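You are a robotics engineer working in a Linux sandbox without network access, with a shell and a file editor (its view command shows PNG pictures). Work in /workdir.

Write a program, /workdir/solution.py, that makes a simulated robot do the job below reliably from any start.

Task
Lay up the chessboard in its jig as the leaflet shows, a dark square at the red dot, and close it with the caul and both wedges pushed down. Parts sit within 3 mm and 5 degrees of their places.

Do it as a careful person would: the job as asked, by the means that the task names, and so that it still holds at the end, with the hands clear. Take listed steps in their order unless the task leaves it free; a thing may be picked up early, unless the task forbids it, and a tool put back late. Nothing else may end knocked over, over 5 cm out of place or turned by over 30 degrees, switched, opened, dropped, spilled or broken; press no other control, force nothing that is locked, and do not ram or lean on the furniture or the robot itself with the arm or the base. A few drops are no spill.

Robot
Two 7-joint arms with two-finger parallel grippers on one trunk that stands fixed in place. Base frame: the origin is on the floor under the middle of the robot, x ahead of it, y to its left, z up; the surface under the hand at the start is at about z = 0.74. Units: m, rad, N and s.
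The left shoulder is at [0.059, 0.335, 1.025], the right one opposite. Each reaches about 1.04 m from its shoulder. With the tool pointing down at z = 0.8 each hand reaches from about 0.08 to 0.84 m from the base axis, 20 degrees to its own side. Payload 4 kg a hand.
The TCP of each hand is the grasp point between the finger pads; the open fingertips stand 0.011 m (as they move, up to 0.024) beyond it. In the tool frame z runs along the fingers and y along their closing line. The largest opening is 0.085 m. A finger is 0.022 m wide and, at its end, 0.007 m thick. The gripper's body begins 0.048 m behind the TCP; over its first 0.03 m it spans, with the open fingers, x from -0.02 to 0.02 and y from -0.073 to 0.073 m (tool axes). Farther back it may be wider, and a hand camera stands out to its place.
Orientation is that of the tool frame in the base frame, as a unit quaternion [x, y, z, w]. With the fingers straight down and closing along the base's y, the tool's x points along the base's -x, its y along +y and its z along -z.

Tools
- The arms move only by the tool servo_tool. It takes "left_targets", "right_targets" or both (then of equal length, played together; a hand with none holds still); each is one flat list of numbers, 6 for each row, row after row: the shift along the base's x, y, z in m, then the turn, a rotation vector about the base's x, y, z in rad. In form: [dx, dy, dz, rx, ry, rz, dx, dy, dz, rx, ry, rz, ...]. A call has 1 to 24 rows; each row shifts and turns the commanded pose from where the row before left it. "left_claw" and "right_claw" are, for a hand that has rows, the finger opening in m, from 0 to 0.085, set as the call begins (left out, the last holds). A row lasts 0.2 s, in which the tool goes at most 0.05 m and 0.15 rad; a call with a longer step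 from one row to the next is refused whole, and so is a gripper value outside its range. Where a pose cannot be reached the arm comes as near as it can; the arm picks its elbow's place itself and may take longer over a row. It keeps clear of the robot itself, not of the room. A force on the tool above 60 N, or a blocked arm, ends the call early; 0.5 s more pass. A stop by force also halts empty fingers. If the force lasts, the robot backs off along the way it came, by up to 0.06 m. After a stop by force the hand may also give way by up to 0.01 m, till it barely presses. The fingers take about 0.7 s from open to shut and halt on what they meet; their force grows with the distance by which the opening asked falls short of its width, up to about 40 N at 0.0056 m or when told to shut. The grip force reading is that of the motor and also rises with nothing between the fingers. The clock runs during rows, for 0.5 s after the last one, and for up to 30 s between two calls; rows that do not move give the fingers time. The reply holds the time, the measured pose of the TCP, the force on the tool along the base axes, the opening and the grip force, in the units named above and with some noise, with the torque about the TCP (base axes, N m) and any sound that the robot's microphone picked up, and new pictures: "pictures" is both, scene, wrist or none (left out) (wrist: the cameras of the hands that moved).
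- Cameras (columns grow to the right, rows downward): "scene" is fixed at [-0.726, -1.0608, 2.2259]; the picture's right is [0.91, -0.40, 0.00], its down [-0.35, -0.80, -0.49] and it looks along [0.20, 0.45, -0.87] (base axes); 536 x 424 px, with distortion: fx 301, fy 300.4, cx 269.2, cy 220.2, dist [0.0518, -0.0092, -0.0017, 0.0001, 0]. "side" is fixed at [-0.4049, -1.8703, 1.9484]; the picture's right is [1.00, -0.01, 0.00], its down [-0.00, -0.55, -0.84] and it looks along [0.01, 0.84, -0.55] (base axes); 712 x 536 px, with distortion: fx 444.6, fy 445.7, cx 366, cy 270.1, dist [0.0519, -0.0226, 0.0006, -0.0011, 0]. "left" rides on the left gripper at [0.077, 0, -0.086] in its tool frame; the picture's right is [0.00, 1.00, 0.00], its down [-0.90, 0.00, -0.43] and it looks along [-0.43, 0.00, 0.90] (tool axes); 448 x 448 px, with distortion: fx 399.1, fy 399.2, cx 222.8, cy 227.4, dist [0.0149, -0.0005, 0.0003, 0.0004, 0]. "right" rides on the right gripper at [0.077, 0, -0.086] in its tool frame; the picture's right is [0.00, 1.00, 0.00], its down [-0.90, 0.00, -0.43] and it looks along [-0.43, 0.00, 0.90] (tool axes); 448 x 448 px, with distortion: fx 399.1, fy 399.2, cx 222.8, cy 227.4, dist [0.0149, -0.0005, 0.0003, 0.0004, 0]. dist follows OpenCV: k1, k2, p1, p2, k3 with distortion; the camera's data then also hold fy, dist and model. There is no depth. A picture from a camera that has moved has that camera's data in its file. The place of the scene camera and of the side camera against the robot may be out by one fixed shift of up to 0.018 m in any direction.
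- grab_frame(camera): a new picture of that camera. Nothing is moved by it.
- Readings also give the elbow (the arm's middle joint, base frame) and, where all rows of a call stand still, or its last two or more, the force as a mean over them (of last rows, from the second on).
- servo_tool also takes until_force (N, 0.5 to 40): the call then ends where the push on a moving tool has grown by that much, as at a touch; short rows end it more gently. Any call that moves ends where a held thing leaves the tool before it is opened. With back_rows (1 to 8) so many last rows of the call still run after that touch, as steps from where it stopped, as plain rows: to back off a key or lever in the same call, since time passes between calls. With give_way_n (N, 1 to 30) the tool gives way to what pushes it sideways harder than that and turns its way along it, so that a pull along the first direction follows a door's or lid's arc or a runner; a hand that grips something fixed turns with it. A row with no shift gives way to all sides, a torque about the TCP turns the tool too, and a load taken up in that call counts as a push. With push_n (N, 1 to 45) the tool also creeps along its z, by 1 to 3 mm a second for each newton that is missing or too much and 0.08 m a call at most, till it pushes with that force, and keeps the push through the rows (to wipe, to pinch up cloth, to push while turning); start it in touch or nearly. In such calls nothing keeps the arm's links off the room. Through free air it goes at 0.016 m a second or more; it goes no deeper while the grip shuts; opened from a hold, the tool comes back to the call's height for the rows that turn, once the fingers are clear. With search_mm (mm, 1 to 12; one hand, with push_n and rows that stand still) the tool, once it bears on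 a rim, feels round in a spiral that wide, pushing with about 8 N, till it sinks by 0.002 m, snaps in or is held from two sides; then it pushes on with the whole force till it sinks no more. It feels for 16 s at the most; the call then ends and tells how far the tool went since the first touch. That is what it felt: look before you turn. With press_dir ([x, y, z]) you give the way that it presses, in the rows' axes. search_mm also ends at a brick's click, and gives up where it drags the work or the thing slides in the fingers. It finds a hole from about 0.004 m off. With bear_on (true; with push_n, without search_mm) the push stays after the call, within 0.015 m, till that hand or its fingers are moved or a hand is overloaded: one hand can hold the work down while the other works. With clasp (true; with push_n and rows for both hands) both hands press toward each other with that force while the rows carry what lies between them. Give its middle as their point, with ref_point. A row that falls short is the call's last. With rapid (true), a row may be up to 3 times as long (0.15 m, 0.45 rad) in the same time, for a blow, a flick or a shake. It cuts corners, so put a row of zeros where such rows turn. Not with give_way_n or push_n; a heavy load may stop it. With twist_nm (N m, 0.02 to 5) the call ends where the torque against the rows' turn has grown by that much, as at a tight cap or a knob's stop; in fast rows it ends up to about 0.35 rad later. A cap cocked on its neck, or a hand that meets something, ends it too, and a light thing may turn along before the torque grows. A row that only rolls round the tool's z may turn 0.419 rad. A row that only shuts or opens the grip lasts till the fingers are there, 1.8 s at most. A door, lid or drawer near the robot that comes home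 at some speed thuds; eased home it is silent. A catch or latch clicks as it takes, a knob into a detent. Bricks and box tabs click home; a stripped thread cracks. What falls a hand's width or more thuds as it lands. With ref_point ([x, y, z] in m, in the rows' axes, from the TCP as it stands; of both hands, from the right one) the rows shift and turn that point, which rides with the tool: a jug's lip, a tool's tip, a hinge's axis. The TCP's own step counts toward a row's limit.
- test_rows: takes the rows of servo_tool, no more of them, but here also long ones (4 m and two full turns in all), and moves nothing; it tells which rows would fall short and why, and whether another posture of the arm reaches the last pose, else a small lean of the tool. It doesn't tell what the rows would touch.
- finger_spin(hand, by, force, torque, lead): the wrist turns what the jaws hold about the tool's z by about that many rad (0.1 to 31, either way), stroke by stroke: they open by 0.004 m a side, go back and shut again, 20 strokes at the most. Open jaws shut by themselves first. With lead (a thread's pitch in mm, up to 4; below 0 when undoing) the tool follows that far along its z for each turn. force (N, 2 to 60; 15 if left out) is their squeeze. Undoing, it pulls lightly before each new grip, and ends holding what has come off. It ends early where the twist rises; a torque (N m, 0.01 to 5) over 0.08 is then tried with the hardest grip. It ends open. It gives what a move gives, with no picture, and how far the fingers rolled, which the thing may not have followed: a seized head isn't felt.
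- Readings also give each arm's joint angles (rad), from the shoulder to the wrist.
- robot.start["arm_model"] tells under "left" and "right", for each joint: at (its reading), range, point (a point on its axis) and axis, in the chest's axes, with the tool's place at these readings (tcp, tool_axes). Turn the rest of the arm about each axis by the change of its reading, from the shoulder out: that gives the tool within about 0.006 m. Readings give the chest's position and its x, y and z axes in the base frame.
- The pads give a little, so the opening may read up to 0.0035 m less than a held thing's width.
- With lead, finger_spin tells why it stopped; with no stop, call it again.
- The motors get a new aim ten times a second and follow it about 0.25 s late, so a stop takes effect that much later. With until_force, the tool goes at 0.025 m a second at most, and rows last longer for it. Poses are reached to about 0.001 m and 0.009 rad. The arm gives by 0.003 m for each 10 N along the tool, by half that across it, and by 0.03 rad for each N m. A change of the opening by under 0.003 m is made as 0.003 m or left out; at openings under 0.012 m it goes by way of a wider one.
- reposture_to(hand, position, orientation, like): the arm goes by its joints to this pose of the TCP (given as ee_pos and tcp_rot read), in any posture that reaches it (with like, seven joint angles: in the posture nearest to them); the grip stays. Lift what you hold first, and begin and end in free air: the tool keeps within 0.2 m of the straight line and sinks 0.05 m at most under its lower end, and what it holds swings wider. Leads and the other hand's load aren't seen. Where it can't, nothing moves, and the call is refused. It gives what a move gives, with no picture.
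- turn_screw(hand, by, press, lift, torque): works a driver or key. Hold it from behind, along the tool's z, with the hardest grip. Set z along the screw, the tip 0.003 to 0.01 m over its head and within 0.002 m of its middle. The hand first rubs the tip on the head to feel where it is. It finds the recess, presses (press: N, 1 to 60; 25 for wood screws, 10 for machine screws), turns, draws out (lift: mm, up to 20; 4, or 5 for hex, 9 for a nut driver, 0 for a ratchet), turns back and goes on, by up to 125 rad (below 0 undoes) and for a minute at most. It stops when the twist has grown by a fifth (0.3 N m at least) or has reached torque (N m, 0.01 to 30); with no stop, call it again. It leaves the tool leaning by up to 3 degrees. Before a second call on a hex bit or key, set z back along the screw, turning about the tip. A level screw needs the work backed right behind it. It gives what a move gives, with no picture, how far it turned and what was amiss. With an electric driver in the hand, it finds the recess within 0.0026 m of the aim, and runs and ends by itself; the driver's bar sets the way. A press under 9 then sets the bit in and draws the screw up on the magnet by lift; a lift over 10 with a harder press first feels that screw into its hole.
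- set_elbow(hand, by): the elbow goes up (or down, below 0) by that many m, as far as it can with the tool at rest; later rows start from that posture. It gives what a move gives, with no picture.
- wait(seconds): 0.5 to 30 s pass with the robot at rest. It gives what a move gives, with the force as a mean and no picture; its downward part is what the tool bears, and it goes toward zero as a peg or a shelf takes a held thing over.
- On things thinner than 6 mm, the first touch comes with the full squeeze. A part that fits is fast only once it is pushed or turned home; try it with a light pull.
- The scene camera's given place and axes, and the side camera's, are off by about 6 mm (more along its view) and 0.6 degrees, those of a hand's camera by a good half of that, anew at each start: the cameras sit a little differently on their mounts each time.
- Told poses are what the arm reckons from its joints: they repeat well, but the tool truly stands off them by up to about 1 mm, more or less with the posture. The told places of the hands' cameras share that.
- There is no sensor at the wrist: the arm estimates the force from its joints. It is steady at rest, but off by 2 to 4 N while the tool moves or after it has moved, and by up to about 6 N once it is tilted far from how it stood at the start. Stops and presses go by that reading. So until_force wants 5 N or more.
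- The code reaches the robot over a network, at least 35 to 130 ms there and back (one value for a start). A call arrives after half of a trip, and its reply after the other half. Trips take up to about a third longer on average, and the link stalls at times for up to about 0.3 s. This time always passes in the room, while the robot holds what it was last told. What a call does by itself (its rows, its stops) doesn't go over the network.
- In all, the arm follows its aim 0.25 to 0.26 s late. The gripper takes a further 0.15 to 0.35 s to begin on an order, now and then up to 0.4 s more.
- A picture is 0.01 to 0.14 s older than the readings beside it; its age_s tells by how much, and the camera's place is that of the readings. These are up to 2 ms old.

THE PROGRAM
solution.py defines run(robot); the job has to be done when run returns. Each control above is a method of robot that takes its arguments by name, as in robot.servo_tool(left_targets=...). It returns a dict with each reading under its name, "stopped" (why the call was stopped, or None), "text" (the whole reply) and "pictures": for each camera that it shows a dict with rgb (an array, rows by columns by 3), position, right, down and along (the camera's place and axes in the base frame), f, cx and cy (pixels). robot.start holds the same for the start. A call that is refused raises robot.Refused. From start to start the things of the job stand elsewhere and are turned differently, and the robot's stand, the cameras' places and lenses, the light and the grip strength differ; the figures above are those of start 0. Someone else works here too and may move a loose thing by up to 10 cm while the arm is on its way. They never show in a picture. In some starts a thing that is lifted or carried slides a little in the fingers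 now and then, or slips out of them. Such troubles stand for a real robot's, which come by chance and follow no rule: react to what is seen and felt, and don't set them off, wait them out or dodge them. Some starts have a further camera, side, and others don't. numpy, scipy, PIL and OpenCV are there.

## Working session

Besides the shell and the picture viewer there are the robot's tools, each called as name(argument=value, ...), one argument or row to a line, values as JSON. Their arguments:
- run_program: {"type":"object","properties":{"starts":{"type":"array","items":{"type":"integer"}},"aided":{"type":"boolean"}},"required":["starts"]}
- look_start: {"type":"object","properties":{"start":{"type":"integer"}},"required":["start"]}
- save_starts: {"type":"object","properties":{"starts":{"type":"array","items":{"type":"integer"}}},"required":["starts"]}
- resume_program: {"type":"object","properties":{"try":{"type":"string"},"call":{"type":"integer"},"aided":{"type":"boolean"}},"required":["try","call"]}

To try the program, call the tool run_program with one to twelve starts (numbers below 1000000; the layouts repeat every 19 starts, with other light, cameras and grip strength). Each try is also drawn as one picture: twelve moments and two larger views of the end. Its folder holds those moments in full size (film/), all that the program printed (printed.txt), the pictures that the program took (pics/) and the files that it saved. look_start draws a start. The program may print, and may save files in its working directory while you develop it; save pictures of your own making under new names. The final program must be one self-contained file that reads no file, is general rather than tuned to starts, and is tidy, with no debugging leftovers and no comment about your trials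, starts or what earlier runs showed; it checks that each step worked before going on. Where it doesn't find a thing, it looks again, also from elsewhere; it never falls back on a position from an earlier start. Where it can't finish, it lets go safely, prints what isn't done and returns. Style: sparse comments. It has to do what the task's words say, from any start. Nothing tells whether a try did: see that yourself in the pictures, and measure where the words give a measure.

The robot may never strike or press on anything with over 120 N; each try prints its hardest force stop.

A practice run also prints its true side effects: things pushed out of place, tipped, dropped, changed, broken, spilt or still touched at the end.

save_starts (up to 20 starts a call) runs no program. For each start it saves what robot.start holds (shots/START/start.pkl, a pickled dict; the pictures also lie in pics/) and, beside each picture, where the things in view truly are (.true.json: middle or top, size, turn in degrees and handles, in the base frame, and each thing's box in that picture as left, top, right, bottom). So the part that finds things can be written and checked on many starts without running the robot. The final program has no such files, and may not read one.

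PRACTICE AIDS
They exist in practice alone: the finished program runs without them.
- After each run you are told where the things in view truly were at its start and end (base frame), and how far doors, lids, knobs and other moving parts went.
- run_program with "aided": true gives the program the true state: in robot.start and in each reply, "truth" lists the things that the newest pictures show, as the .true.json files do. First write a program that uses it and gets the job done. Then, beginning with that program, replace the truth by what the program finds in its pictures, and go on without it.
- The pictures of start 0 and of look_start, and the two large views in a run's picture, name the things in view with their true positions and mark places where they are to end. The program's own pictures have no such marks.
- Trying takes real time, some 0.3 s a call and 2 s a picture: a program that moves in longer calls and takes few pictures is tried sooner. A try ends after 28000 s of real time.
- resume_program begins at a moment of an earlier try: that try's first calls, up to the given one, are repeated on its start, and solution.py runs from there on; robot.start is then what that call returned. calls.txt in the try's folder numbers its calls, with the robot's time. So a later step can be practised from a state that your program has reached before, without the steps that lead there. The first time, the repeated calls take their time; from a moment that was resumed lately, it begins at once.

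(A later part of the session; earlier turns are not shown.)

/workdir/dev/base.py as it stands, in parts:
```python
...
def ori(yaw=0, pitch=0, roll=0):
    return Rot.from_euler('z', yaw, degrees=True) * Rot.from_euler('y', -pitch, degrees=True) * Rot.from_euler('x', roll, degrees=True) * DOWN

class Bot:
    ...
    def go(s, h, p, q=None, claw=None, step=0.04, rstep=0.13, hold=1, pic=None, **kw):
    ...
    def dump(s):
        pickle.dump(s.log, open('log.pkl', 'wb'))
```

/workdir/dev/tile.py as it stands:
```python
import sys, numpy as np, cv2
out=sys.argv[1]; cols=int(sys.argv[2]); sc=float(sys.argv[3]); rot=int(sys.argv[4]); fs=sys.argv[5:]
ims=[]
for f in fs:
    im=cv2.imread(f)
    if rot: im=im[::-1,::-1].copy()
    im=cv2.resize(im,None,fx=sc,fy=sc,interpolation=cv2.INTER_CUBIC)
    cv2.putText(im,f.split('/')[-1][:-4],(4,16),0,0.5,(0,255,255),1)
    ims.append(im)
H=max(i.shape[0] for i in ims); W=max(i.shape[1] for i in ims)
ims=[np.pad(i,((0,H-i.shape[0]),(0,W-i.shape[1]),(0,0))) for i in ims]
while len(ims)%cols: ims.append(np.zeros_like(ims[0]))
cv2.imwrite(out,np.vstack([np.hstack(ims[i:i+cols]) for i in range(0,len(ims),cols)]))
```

run_program(
  starts=[0],
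)

```text
start 0: the program ran to its end; ended at 122 s after 51 calls; force stops 0; side effects: none; picture: runs/004_start0/film.png
truly, at the start (base frame, m): checkered strip middle [0.503, 0.142, 0.749], turned -80.0 degrees; checkered strip middle [0.535, 0.218, 0.749], turned -85.0 degrees; checkered strip middle [0.606, 0.27, 0.749], turned 90.0 degrees; checkered strip middle [0.594, 0.348, 0.749], turned 77.0 degrees; checkered strip middle [0.539, -0.201, 0.749], turned 87.0 degrees; checkered strip middle [0.69, -0.255, 0.749], turned 95.0 degrees; checkered strip middle [0.601, -0.316, 0.749], turned -95.0 degrees; checkered strip middle [0.682, -0.387, 0.749], turned -102.0 degrees; red caul middle [0.648, 0.428, 0.755], turned -89.0 degrees; cherry wedge middle [0.461, -0.381, 0.761], turned 56.0 degrees; cherry wedge middle [0.581, -0.467, 0.761], turned -117.0 degrees; leaflet middle [0.874, 0.053, 0.873], turned -78.0 degrees
truly, at the end (base frame, m): checkered strip middle [0.503, 0.142, 0.749], turned -80.0 degrees; checkered strip middle [0.535, 0.218, 0.749], turned -85.0 degrees; checkered strip middle [0.606, 0.27, 0.749], turned 90.0 degrees; checkered strip middle [0.594, 0.348, 0.749], turned 77.0 degrees; checkered strip middle [0.539, -0.201, 0.749], turned 87.0 degrees; checkered strip middle [0.69, -0.255, 0.749], turned 95.0 degrees; checkered strip middle [0.601, -0.316, 0.749], turned -95.0 degrees; checkered strip middle [0.682, -0.387, 0.749], turned -102.0 degrees; red caul middle [0.648, 0.428, 0.755], turned -89.0 degrees; cherry wedge middle [0.461, -0.381, 0.761], turned 56.0 degrees; cherry wedge middle [0.581, -0.467, 0.761], turned -117.0 degrees; leaflet middle [0.874, 0.053, 0.873], turned -78.0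 degrees
, 1.4401]
right_ee_pos: [0.5995, -0.0504, 0.7759]
right_tcp_rot: [0.001, 1.0, 0.0, 0.0]
right_contact_force: [-0.3, 0.2, 3.3]
right_ft_torque: [-0.06, -0.02, 0.15]
right_width: 0.0
right_finger_force: 30.3
right_joint angles: [0.044, 1.26, -1.134, 1.169, 1.1, 1.316, 2.058]
right_elbow: [0.4592, -0.3218, 1.1592]
right joints allow a turn about the tool's z of: [6.283, -1.047]
chest position: [-0.0001, -0.0001, 1.0248]
chest axes: [[1.0, 0.0, 0.0], [0.0, 1.0, 0.0], [0.0, 0.0, 1.0]]
stopped in row 15 (right hand): the force on the tool changed by as much as was asked; the commanded pose now lies on the row's line, as far along as the tool got stopped in row 15 (right hand): the force on the tool changed by as much as was asked; the commanded pose now lies on the row's line, as far along as the tool got
[0.5995, -0.0504, 0.7759] [-0.3, 0.3, 3.0]
[0.5994, -0.0503, 0.7768] [-0.5, -0.5, 1.3]
[0.5995, -0.0503, 0.778] [-0.6, 0.2, 0.4]
[0.5996, -0.0503, 0.7788] [-0.6, 0.4, -1.5]
[0.5993, -0.0504, 0.7799] [-0.5, 0.5, -0.8]
[0.5995, -0.0504, 0.7811] [-0.1, 0.0, -1.6]
right aim [ 0.5  -0.05  0.95] at [0.5006, -0.0502, 0.9503] F [0.5, -0.1, 0.0] w 0.0299 0.0 stop None j [0.056, 0.789, -1.002, 1.349, 0.656, 1.347, 0.511]
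left aim [0.5  0.25 0.98] at [0.4997, 0.2496, 0.9791] F [-0.1, 0.0, 1.5] w 0.0853 0.1 stop None j [-0.3, 0.485, -0.726, 1.581, 0.344, 1.201, 2.644]
REPOST 6.099999999999994 [0.4999, -0.0497, 0.9498] [0.001, 1.0, 0.002, -0.002] [0.358, 0.611, -0.354, 1.365, 0.209, 1.204, 2.41] [0.286, -0.2509, 1.3709] []
[-0.693, 0.649, -0.648, 1.719, -0.648, 1.122, -1.08]
left aim [0.5 0.2 1. ] at [0.4994, 0.2001, 1.0002] F [-1.4, -1.2, -0.7] w 0.0853 0.1 stop None j [-0.693, 0.649, -0.648, 1.719, -0.648, 1.122, -1.08]
right aim [ 0.5  -0.05  0.95] at [0.5001, -0.0502, 0.9504] F [-0.6, 0.4, 0.8] w 0.0299 0.0 stop None j [0.565, 0.578, 0.002, 1.375, -0.002, 1.187, 1.009]
left aim [0.5 0.2 1. ] at [0.4994, 0.2001, 1.0002] F [-1.4, -1.0, -0.3] w 0.0853 0.0 stop None j [-0.693, 0.649, -0.648, 1.719, -0.648, 1.122, -1.08]
left aim [0.5  0.12 0.95] at [0.4998, 0.1192, 0.9496] F [-0.5, -1.9, -0.3] w 0.0853 0.1 stop None j [-0.545, 0.733, -0.686, 1.824, -0.724, 0.852, -1.045]
right aim [ 0.5  -0.05  0.95] at [0.5008, -0.0497, 0.9497] F [-2.2, -1.2, -0.4] w 0.0299 0.1 stop None j [0.344, 0.613, -0.38, 1.368, 0.23, 1.201, 2.398]
left aim [0.5  0.12 0.95] at [0.4997, 0.1195, 0.9498] F [-0.4, -1.5, -0.1] w 0.0853 0.1 stop None j [-0.546, 0.733, -0.686, 1.824, -0.726, 0.852, -1.045]
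```

```bash
cd /workdir; head -42 runs/004_start0/printed.txt | cut -c1-900; python dev/tile.py view/a.png 4 1.0 1 runs/004_start0/my_hand*.png runs/004_start0/my_f{85,40,24,00}.png
```

```text
left aim [0.4  0.45 1.05] at [0.3993, 0.4501, 1.0495] F [0.4, 0.1, 0.4] w 0.0853 0.0 stop None j [-0.81, 0.169, -0.55, 1.689, 0.091, 1.304, 2.684]
{'stopped': None, 'text': 'right hand would fall short: row 1, 2 (row 1: joint 4 at its end (1 is at the shoulder); short by 0.173 m and 0.0 rad; no clear posture reaches the last pose from here)', 'right hand would fall short': 'row 1, 2 (row 1: joint 4 at its end (1 is at the shoulder); short by 0.173 m and 0.0 rad; no clear posture reaches the last pose from here)', 'pictures': {}}
{'stopped': None, 'text': 'every row is in reach', 'every row is in reach': '', 'pictures': {}}
REPOST 7.699999999999999 [0.5502, -0.3997, 0.9003] [1.0, 0.0, -0.001, -0.002] [-0.131, 0.578, 0.024, 1.555, -0.019, 1.012, 0.161] [0.2868, -0.365, 1.377] []
right aim [ 0.55 -0.4   0.9 ] at [0.5502, -0.3996, 0.9003] F [-0.7, 1.8, 0.0] w 0.0853 0.0 stop None j [-0.131, 0.578, 0.024, 1.555, -0.019, 1.012, 0.161]
right aim [ 0.55 -0.4   0.82] at [0.5495, -0.3998, 0.8197] F [-0.2, -0.8, -0.9] w 0.0853 0.1 stop None j [-0.131, 0.693, 0.023, 1.649, -0.021, 0.799, 0.162]
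right aim [ 0.6  -0.08  0.82] at [0.599, -0.0799, 0.8199] F [-1.0, -3.1, 0.6] w 0.0853 0.0 stop None j [0.255, 0.918, -0.36, 1.222, 0.323, 1.056, 0.927]
right aim [ 0.6  -0.08  0.82] at [0.5989, -0.0802, 0.8195] F [-1.4, -1.4, -0.6] w 0.0853 0.0 stop None j [0.105, 1.002, -0.712, 1.218, 0.648, 1.141, 2.302]
right aim [ 0.6005 -0.08    0.82  ] at [0.599, -0.0802, 0.8197] F [-1.5, -1.3, -0.5] w 0.0853 0.1 stop None j [0.105, 1.002, -0.712, 1.218, 0.648, 1.141, 2.3]
right aim [ 0.601 -0.08   0.82 ] at [0.6006, -0.0796, 0.8198] F [-2.4, 0.0, 0.7] w 0.0853 0.0 stop None j [0.106, 1.004, -0.71, 1.21, 0.646, 1.147, 2.304]
right aim [ 0.6015 -0.08    0.82  ] at [0.6005, -0.0797, 0.8198] F [-2.4, 0.0, 0.7] w 0.0853 0.2 stop None j [0.106, 1.004, -0.71, 1.211, 0.646, 1.147, 2.302]
right aim [ 0.602 -0.08   0.82 ] at [0.6015, -0.0804, 0.8197] F [-2.5, -1.0, -0.1] w 0.0853 0.2 stop None j [0.106, 1.005, -0.71, 1.208, 0.646, 1.148, 2.306]
right aim [ 0.6015 -0.08    0.82  ] at [0.6014, -0.0804, 0.8198] F [-2.5, -1.0, -0.1] w 0.0853 0.0 stop None j [0.106, 1.005, -0.71, 1.208, 0.646, 1.148, 2.306]
right aim [ 0.601 -0.08   0.82 ] at [0.6004, -0.0797, 0.8201] F [-0.4, -0.1, 0.8] w 0.0853 0.0 stop None j [0.106, 1.004, -0.71, 1.211, 0.646, 1.147, 2.304]
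right aim [ 0.6005 -0.08    0.82  ] at [0.6004, -0.0797, 0.82] F [-0.4, -0.1, 0.8] w 0.0853 0.1 stop None j [0.106, 1.004, -0.71, 1.211, 0.646, 1.147, 2.304]
right aim [ 0.6  -0.08  0.82] at [0.5991, -0.0803, 0.8199] F [1.0, -0.1, 0.5] w 0.0853 0.1 stop None j [0.105, 1.0, -0.712, 1.216, 0.646, 1.143, 2.3]
right aim [ 0.6   -0.08   0.815] at [0.5996, -0.0804, 0.8146] F [-1.1, -0.5, 1.3] w 0.0853 0.1 stop None j [0.106, 1.007, -0.709, 1.22, 0.649, 1.133, 2.299]
right aim [ 0.6  -0.08  0.81] at [0.5998, -0.0802, 0.8102] F [-0.5, -1.6, 0.9] w 0.0853 0.1 stop None j [0.106, 1.014, -0.705, 1.223, 0.653, 1.126, 2.297]
right aim [ 0.6   -0.08   0.805] at [0.5996, -0.0807, 0.8047] F [-0.8, 0.4, 2.1] w 0.0853 0.0 stop None j [0.108, 1.021, -0.702, 1.227, 0.658, 1.115, 2.293]
right aim [ 0.6  -0.08  0.9 ] at [0.599, -0.0803, 0.9004] F [-0.4, 0.7, -0.5] w 0.0853 0.0 stop None j [0.098, 0.915, -0.77, 1.124, 0.606, 1.314, 2.34]
REPOST 14.899999999999999 [0.5495, -0.4, 0.9001] [-0.172, 0.985, 0.0, 0.0] [-0.082, 0.574, 0.099, 1.562, -0.065, 1.009, -2.595] [0.288, -0.3539, 1.378] []
right aim [ 0.55 -0.3   0.86] at [0.5501, -0.3001, 0.8605] F [-0.9, -0.7, 0.2] w 0.0853 0.0 stop None j [-0.103, 0.646, -0.257, 1.611, 0.197, 0.916, -1.62]
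right aim [ 0.55 -0.2   0.86] at [0.5498, -0.1993, 0.8606] F [0.1, -2.7, 0.5] w 0.0853 0.0 stop None j [-0.094, 0.744, -0.604, 1.546, 0.478, 1.004, -0.651]
right aim [ 0.55 -0.1   0.86] at [0.5497, -0.0996, 0.8598] F [-0.8, -2.2, 1.0] w 0.0853 0.1 stop None j [-0.038, 0.941, -0.958, 1.398, 0.782, 1.208, 0.565]
right aim [ 0.6  -0.05  0.86] at [0.5996, -0.0505, 0.8604] F [-1.5, -1.3, -0.8] w 0.0853 0.0 stop None j [0.049, 1.152, -1.189, 1.098, 1.023, 1.452, 2.11]
right aim [ 0.6  -0.05  0.82] at [0.5991, -0.0499, 0.8202] F [-0.7, -0.8, 1.4] w 0.0853 0.1 stop None j [0.042, 1.208, -1.178, 1.14, 1.07, 1.393, 2.077]
right aim [ 0.6  -0.05  0.82] at [0.5991, -0.0499, 0.8203] F [-0.7, -0.9, 1.4] w 0.0598 0.0 stop None j [0.042, 1.208, -1.178, 1.14, 1.07, 1.393, 2.077]
right aim [ 0.6  -0.05  0.82] at [0.5991, -0.0499, 0.8203] F [-0.8, -0.9, 1.4] w 0.0401 0.1 stop None j [0.042, 1.208, -1.178, 1.14, 1.07, 1.393, 2.077]
right aim [ 0.6  -0.05  0.82] at [0.5991, -0.0499, 0.8203] F [-0.7, -0.9, 1.4] w 0.0299 0.1 stop None j [0.042, 1.208, -1.178, 1.14, 1.07, 1.393, 2.077]
right aim [ 0.6  -0.05  0.82] at [0.5991, -0.0499, 0.8203] F [-0.7, -0.9, 1.4] w 0.0241 0.0 stop None j [0.042, 1.208, -1.178, 1.14, 1.07, 1.393, 2.077]
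right aim [ 0.6  -0.05  0.82] at [0.5991, -0.0499, 0.8203] F [-0.7, -0.9, 1.4] w 0.016 0.0 stop None j [0.042, 1.208, -1.178, 1.14, 1.07, 1.393, 2.077]
right aim [ 0.6  -0.05  0.82] at [0.5991, -0.0499, 0.8203] F [-0.7, -0.9, 1.4] w 0.0 30.7 stop None j [0.042, 1.208, -1.178, 1.14, 1.07, 1.393, 2.077]
right aim [ 0.6  -0.05  0.8 ] at [0.5991, -0.0507, 0.8006] F [-0.6, -0.8, 0.3] w 0.0 30.6 stop None j [0.04, 1.23, -1.159, 1.157, 1.084, 1.358, 2.068]
time_s: 79.6
left_ee_pos: [0.3996, 0.4499, 1.0495]
left_tcp_rot: [-0.342, 0.94, 0.0, 0.002]
left_contact_force: [0.9, -0.2, -0.3]
left_ft_torque: [0.03, 0.22, -0.06]
left_width: 0.0853
left_finger_force: 0.1
left_joint angles: [-0.808, 0.169, -0.55, 1.689, 0.093, 1.304, 2.684]
left_elbow: [0.1021, 0.3831, 1.4401]
```

View /workdir/view/a.png

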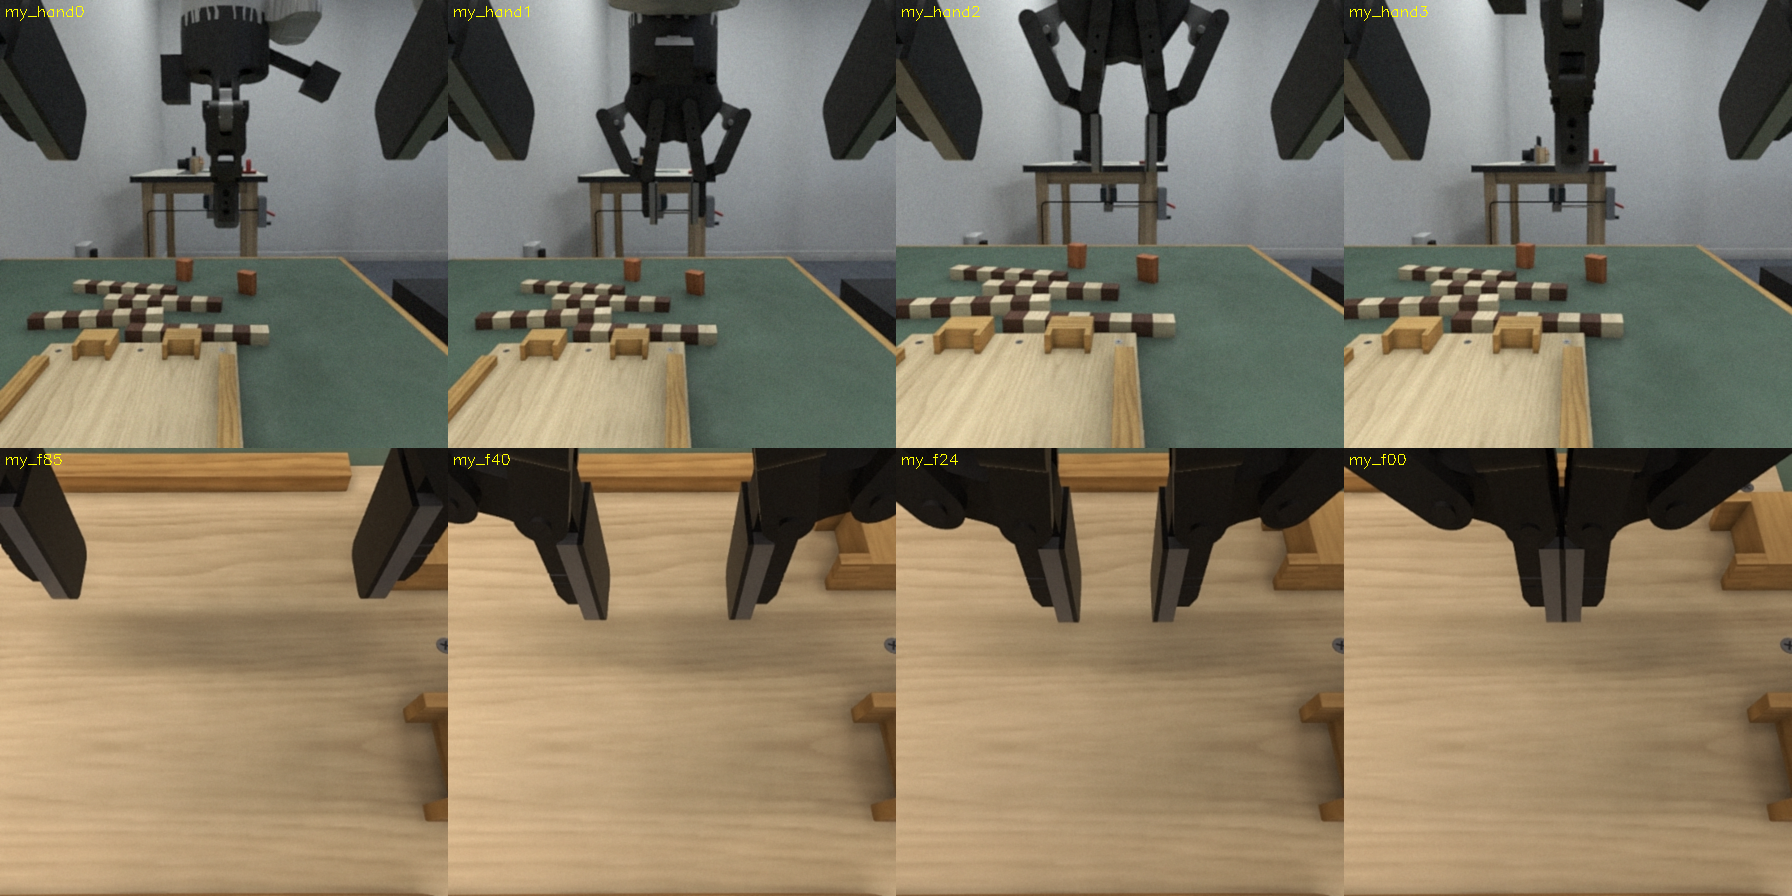

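```bash
cd /workdir; cat dev/base.py > solution.py; cat >> solution.py <<'E'

def run(robot):
    b = Bot(robot)
    b.go('left', [0.40, 0.45, 1.05], ori(40))
    h='right'
    b.go(h,[0.605,-0.15,0.85],ori(-90),claw=0.0)
    for d in (3,5,7,9,12,15,18):
        z=0.772+0.024-d/1000
        b.go(h,[0.606,-0.155,z])
        L=robot.servo_tool(right_targets=[0.0015,0,0,0,0,0]*20,until_force=6)
        print('PROBE',d,round(633.6-L['right_ee_pos'][0]*1000,1),L['right_ee_pos'],L['right_contact_force'],L['stopped'] is not None)
        b.p[h]=np.array(L['right_ee_pos'])
    b.go(h,[0.605,-0.155,0.85])
    # strip
    b.go(h,[0.601,-0.316,0.85],ori(-5),claw=0.036,pic='s0')
    b.go(h,[0.601,-0.316,0.80],ori(-5),pic='s1')
    b.go(h,[0.601,-0.316,0.758+0.024-0.009],pic='s2')
    b.go(h,b.p[h],claw=0.0,hold=4,pic='s3')
    b.go(h,[0.601,-0.316,0.83],pic='s4')
    b.go(h,[0.6046,0.03,0.83],ori(0),pic='s5')
    b.go(h,[0.6046,0.03,0.758+0.024-0.009+0.012+0.014],pic='s6')
    b.go(h,[0.6046,0.03,0.758+0.024-0.009+0.012],step=0.005,pic='s7')
    b.go(h,b.p[h],claw=0.03,hold=4,pic='s8')
    b.go(h,[0.6046,0.03,0.83],pic='s9')
    b.go(h,[0.6046,-0.005,0.83],claw=0.0,hold=3)
    b.go(h,[0.6046,-0.005,0.770+0.024-0.006])
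    L=robot.servo_tool(right_targets=[0,0.004,0,0,0,0]*24,until_force=8)
    print('PUSH',L['right_ee_pos'],L['right_contact_force'],L['stopped'],L['time_s'])
    b.p[h]=np.array(L['right_ee_pos'])
    b.go(h,b.p[h]+[0,-0.005,0])
    b.go(h,[0.58,0.0,0.88],claw=0.085,pic='s10')
    # wedge
    b.go(h,[0.461,-0.381,0.88],ori(-124),claw=0.05,pic='w0')
    b.go(h,[0.461,-0.381,0.83],pic='w1')
    b.go(h,[0.461,-0.381,0.782+0.023-0.014],pic='w2')
    b.go(h,b.p[h],claw=0.0,hold=4,pic='w3')
    b.go(h,[0.461,-0.381,0.86],pic='w4')
    b.go(h,[0.461,-0.381,0.86],ori(-34),pic='w5')
    b.go(h,[0.461,-0.381,0.782+0.023-0.014],step=0.01)
    b.go(h,b.p[h],claw=0.05,hold=4)
    b.go(h,[0.461,-0.381,0.84])
    b.go(h,[0.461,-0.381,0.84],ori(-124),claw=0.085,pic='w6')
    b.go(h,[0.461,-0.381,0.84],ori(-214),pic='w7')
    b.go(h,[0.461,-0.381,0.84],ori(-304),pic='w8')
    b.go(h,[0.45,-0.40,1.0],ori(-180))
    h='left'
    b.go(h,[0.623,0.428,0.85],ori(40),claw=0.04)
    b.go(h,[0.623,0.428,0.85],ori(1),pic='c0')
    b.go(h,[0.623,0.428,0.77+0.024-0.008],pic='c1')
    b.go(h,b.p[h],claw=0.0,hold=4,pic='c2')
    b.go(h,[0.623,0.428,0.85],pic='c3')
    b.go(h,[0.623,0.428,0.77+0.024-0.008],step=0.01)
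    b.go(h,b.p[h],claw=0.04,hold=4)
    b.go(h,[0.623,0.428,0.9])
    b.dump()
E
```

```text
(no output)
```

run_program(
  starts=[0],
  aided=true,
)

```text
start 0: the program ran to its end; ended at 116 s after 53 calls; force stops 0; side effects: none; picture: runs/005_start0/film.png
truly, at the start (base frame, m): checkered strip middle [0.503, 0.142, 0.749], turned -80.0 degrees; checkered strip middle [0.535, 0.218, 0.749], turned -85.0 degrees; checkered strip middle [0.606, 0.27, 0.749], turned 90.0 degrees; checkered strip middle [0.594, 0.348, 0.749], turned 77.0 degrees; checkered strip middle [0.539, -0.201, 0.749], turned 87.0 degrees; checkered strip middle [0.69, -0.255, 0.749], turned 95.0 degrees; checkered strip middle [0.601, -0.316, 0.749], turned -95.0 degrees; checkered strip middle [0.682, -0.387, 0.749], turned -102.0 degrees; red caul middle [0.648, 0.428, 0.755], turned -89.0 degrees; cherry wedge middle [0.461, -0.381, 0.761], turned 56.0 degrees; cherry wedge middle [0.581, -0.467, 0.761], turned -117.0 degrees; leaflet middle [0.874, 0.053, 0.873], turned -78.0 degrees
truly, at the end (base frame, m): checkered strip middle [0.503, 0.142, 0.749], turned -80.0 degrees; checkered strip middle [0.535, 0.218, 0.749], turned -85.0 degrees; checkered strip middle [0.606, 0.27, 0.749], turned 90.0 degrees; checkered strip middle [0.594, 0.348, 0.749], turned 77.0 degrees; checkered strip middle [0.539, -0.201, 0.749], turned 87.0 degrees; checkered strip middle [0.69, -0.255, 0.749], turned 95.0 degrees; checkered strip middle [0.605, 0.073, 0.761], turned -90.0 degrees; checkered strip middle [0.682, -0.387, 0.749], turned -102.0 degrees; red caul middle [0.648, 0.428, 0.755], turned -89.0 degrees; cherry wedge middle [0.462, -0.38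, 0.761], turned 146.0 degrees; cherry wedge middle [0.581, -0.467, 0.761], turned -117.0 degrees; pointed oak bar middle [0.66, 0.549, 0.749], turned 3.0 degrees; pointed oak bar middle [0.545, 0.549, 0.749], turned 1.0 degrees; pointed oak bar middle [0.66, 0.596, 0.749], turned -5.0 degrees; pointed oak bar middle [0.545, 0.596, 0.749], turned 5.0 degrees; pointed oak bar middle [0.66, 0.643, 0.749], turned -4.0 degrees
 0.129, 0.749, 0.986]
right aim [ 0.461 -0.381  0.86 ] at [0.4614, -0.3805, 0.8596] F [0.0, 0.0, 1.5] w 0.0299 39.6 stop None j [-0.567, 0.562, -0.627, 1.908, 0.447, 0.812, 2.248]
right aim [ 0.461 -0.381  0.791] at [0.4611, -0.3803, 0.7906] F [-0.4, -0.7, 2.7] w 0.0299 39.8 stop None j [-0.485, 0.686, -0.518, 1.972, 0.565, 0.628, 2.143]
right aim [ 0.461 -0.381  0.791] at [0.4613, -0.3803, 0.7898] F [-1.0, 0.2, 2.5] w 0.0496 0.1 stop None j [-0.485, 0.688, -0.517, 1.974, 0.567, 0.625, 2.142]
right aim [ 0.461 -0.381  0.84 ] at [0.4611, -0.3808, 0.8393] F [-1.2, -0.5, -0.7] w 0.0496 0.1 stop None j [-0.55, 0.597, -0.604, 1.932, 0.485, 0.757, 2.213]
right aim [ 0.461 -0.381  0.84 ] at [0.4615, -0.3808, 0.8391] F [-0.5, 0.2, 1.5] w 0.0853 0.0 stop None j [-0.26, 0.522, -0.182, 1.941, 0.14, 0.691, 0.974]
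right aim [ 0.461 -0.381  0.84 ] at [0.4611, -0.3808, 0.8394] F [-0.8, -0.1, 0.1] w 0.0853 0.1 stop None j [0.073, 0.515, 0.281, 1.953, -0.213, 0.702, -0.25]
right aim [ 0.461 -0.381  0.84 ] at [0.461, -0.3807, 0.8393] F [-2.0, 0.1, 0.7] w 0.0853 0.2 stop None j [0.368, 0.583, 0.712, 1.969, -0.536, 0.78, -1.508]
right aim [ 0.45 -0.4   1.  ] at [0.451, -0.3994, 0.9991] F [-0.6, -1.1, -0.1] w 0.0853 0.0 stop None j [0.047, 0.257, 0.291, 1.724, -0.082, 1.169, 0.274]
left aim [0.623 0.428 0.85 ] at [0.6226, 0.427, 0.8491] F [0.0, -0.7, 0.8] w 0.0405 0.0 stop None j [-0.4, 0.843, -0.438, 1.304, 0.368, 1.07, 2.356]
left aim [0.623 0.428 0.85 ] at [0.6231, 0.4279, 0.8493] F [-0.7, -1.0, 0.7] w 0.0405 0.0 stop None j [-0.482, 0.883, -0.607, 1.3, 0.51, 1.107, 2.944]
left aim [0.623 0.428 0.786] at [0.6229, 0.4273, 0.7854] F [1.3, 0.4, 0.0] w 0.0405 0.0 stop None j [-0.468, 0.967, -0.569, 1.353, 0.559, 0.976, 2.906]
left aim [0.623 0.428 0.786] at [0.6226, 0.4275, 0.7855] F [0.7, -0.3, -0.4] w 0.016 39.6 stop None j [-0.468, 0.967, -0.569, 1.353, 0.559, 0.977, 2.906]
left aim [0.623 0.428 0.85 ] at [0.6229, 0.4277, 0.8501] F [0.2, 0.1, -0.2] w 0.016 39.6 stop None j [-0.483, 0.885, -0.613, 1.299, 0.513, 1.11, 2.941]
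left aim [0.623 0.428 0.786] at [0.6226, 0.4273, 0.7858] F [0.5, -0.9, -0.2] w 0.016 39.5 stop None j [-0.469, 0.969, -0.574, 1.351, 0.562, 0.979, 2.904]
left aim [0.623 0.428 0.786] at [0.6226, 0.4273, 0.7859] F [0.4, -0.8, 0.5] w 0.0401 0.1 stop None j [-0.469, 0.969, -0.574, 1.351, 0.562, 0.979, 2.904]
left aim [0.623 0.428 0.9  ] at [0.6232, 0.4279, 0.9005] F [0.4, -0.9, 0.7] w 0.0401 0.1 stop None j [-0.487, 0.829, -0.641, 1.232, 0.489, 1.227, 2.965]
```

```bash
cd /workdir; R=runs/005_start0; grep -E "PROBE|PUSH" $R/printed.txt; sed -n 18,31p $R/printed.txt | cut -c1-120; python dev/tile.py view/a.png 4 0.9 1 $R/my_s{0,2,4,6,8,10}.png $R/my_w{1,2,4,7}.png $R/my_c{0,3}.png
```

```text
PROBE 3 4.4 [0.6292, -0.1548, 0.793] [-2.1, -0.3, -1.5] True
PROBE 5 4.5 [0.6291, -0.1549, 0.7912] [-2.6, -0.6, -1.3] True
PROBE 7 9.3 [0.6243, -0.155, 0.789] [-1.3, -1.1, -0.4] True
PROBE 9 10.1 [0.6235, -0.1554, 0.7871] [-2.3, -0.8, 2.0] True
PROBE 12 11.2 [0.6224, -0.1548, 0.7835] [-2.3, -1.2, -0.5] True
PROBE 15 11.2 [0.6224, -0.1545, 0.7812] [-2.7, -0.3, 0.3] True
PROBE 18 11.1 [0.6225, -0.1552, 0.7784] [-2.6, 0.9, -1.7] True
PUSH [0.6046, 0.0577, 0.788] [-1.6, -2.8, 1.4] stopped in row 18 (right hand): the force on the tool changed by as much as was asked; the commanded pose now lies on the row's line, as far along as the tool got 64.7
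right aim [ 0.601 -0.316  0.85 ] at [0.6017, -0.3163, 0.8491] F [-2.2, 0.2, 0.6] w 0.036 0.0 stop None j [-0.356, 0.86, 
right aim [ 0.601 -0.316  0.8  ] at [0.6011, -0.3162, 0.799] F [-1.6, -0.5, 3.1] w 0.036 0.1 stop None j [-0.34, 0.927, 
right aim [ 0.601 -0.316  0.773] at [0.6013, -0.3155, 0.7725] F [-1.4, 0.0, 0.1] w 0.036 0.0 stop None j [-0.328, 0.967,
right aim [ 0.601 -0.316  0.773] at [0.6014, -0.3156, 0.7728] F [-1.3, -0.5, 0.5] w 0.0241 40.4 stop None j [-0.328, 0.9
right aim [ 0.601 -0.316  0.83 ] at [0.6013, -0.3162, 0.8298] F [-0.8, 0.3, -1.8] w 0.0241 40.3 stop None j [-0.351, 0.8
right aim [0.6046 0.03   0.83  ] at [0.6046, 0.0299, 0.8295] F [-0.2, -1.0, -1.2] w 0.0241 39.6 stop None j [0.356, 1.09
right aim [0.6046 0.03   0.799 ] at [0.6045, 0.0297, 0.7977] F [-0.9, 0.9, -0.2] w 0.0241 39.9 stop None j [0.356, 1.138
right aim [0.6046 0.03   0.785 ] at [0.6048, 0.0298, 0.7848] F [-0.9, -0.4, 0.5] w 0.0241 39.6 stop None j [0.356, 1.154
right aim [0.6046 0.03   0.785 ] at [0.6048, 0.0298, 0.7848] F [-0.1, -0.4, -0.7] w 0.0299 0.2 stop None j [0.356, 1.154
right aim [0.6046 0.03   0.83  ] at [0.605, 0.0297, 0.8297] F [-0.3, -0.4, -2.2] w 0.0299 0.1 stop None j [0.36, 1.103, 
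right aim [ 0.6046 -0.005   0.83  ] at [0.605, -0.0046, 0.8297] F [-0.3, -0.7, 0.3] w 0.0 31.8 stop None j [0.284, 1.059
right aim [ 0.6046 -0.005   0.788 ] at [0.6047, -0.0053, 0.7878] F [-0.4, 0.2, 0.4] w 0.0 31.7 stop None j [0.286, 1.108
PUSH [0.6046, 0.0577, 0.788] [-1.6, -2.8, 1.4] stopped in row 18 (right hand): the force on the tool changed by as much 
right aim [0.6046 0.0527 0.788 ] at [0.6044, 0.0536, 0.7882] F [-0.5, 1.6, 3.0] w 0.0 32.6 stop None j [0.408, 1.178, -0
```

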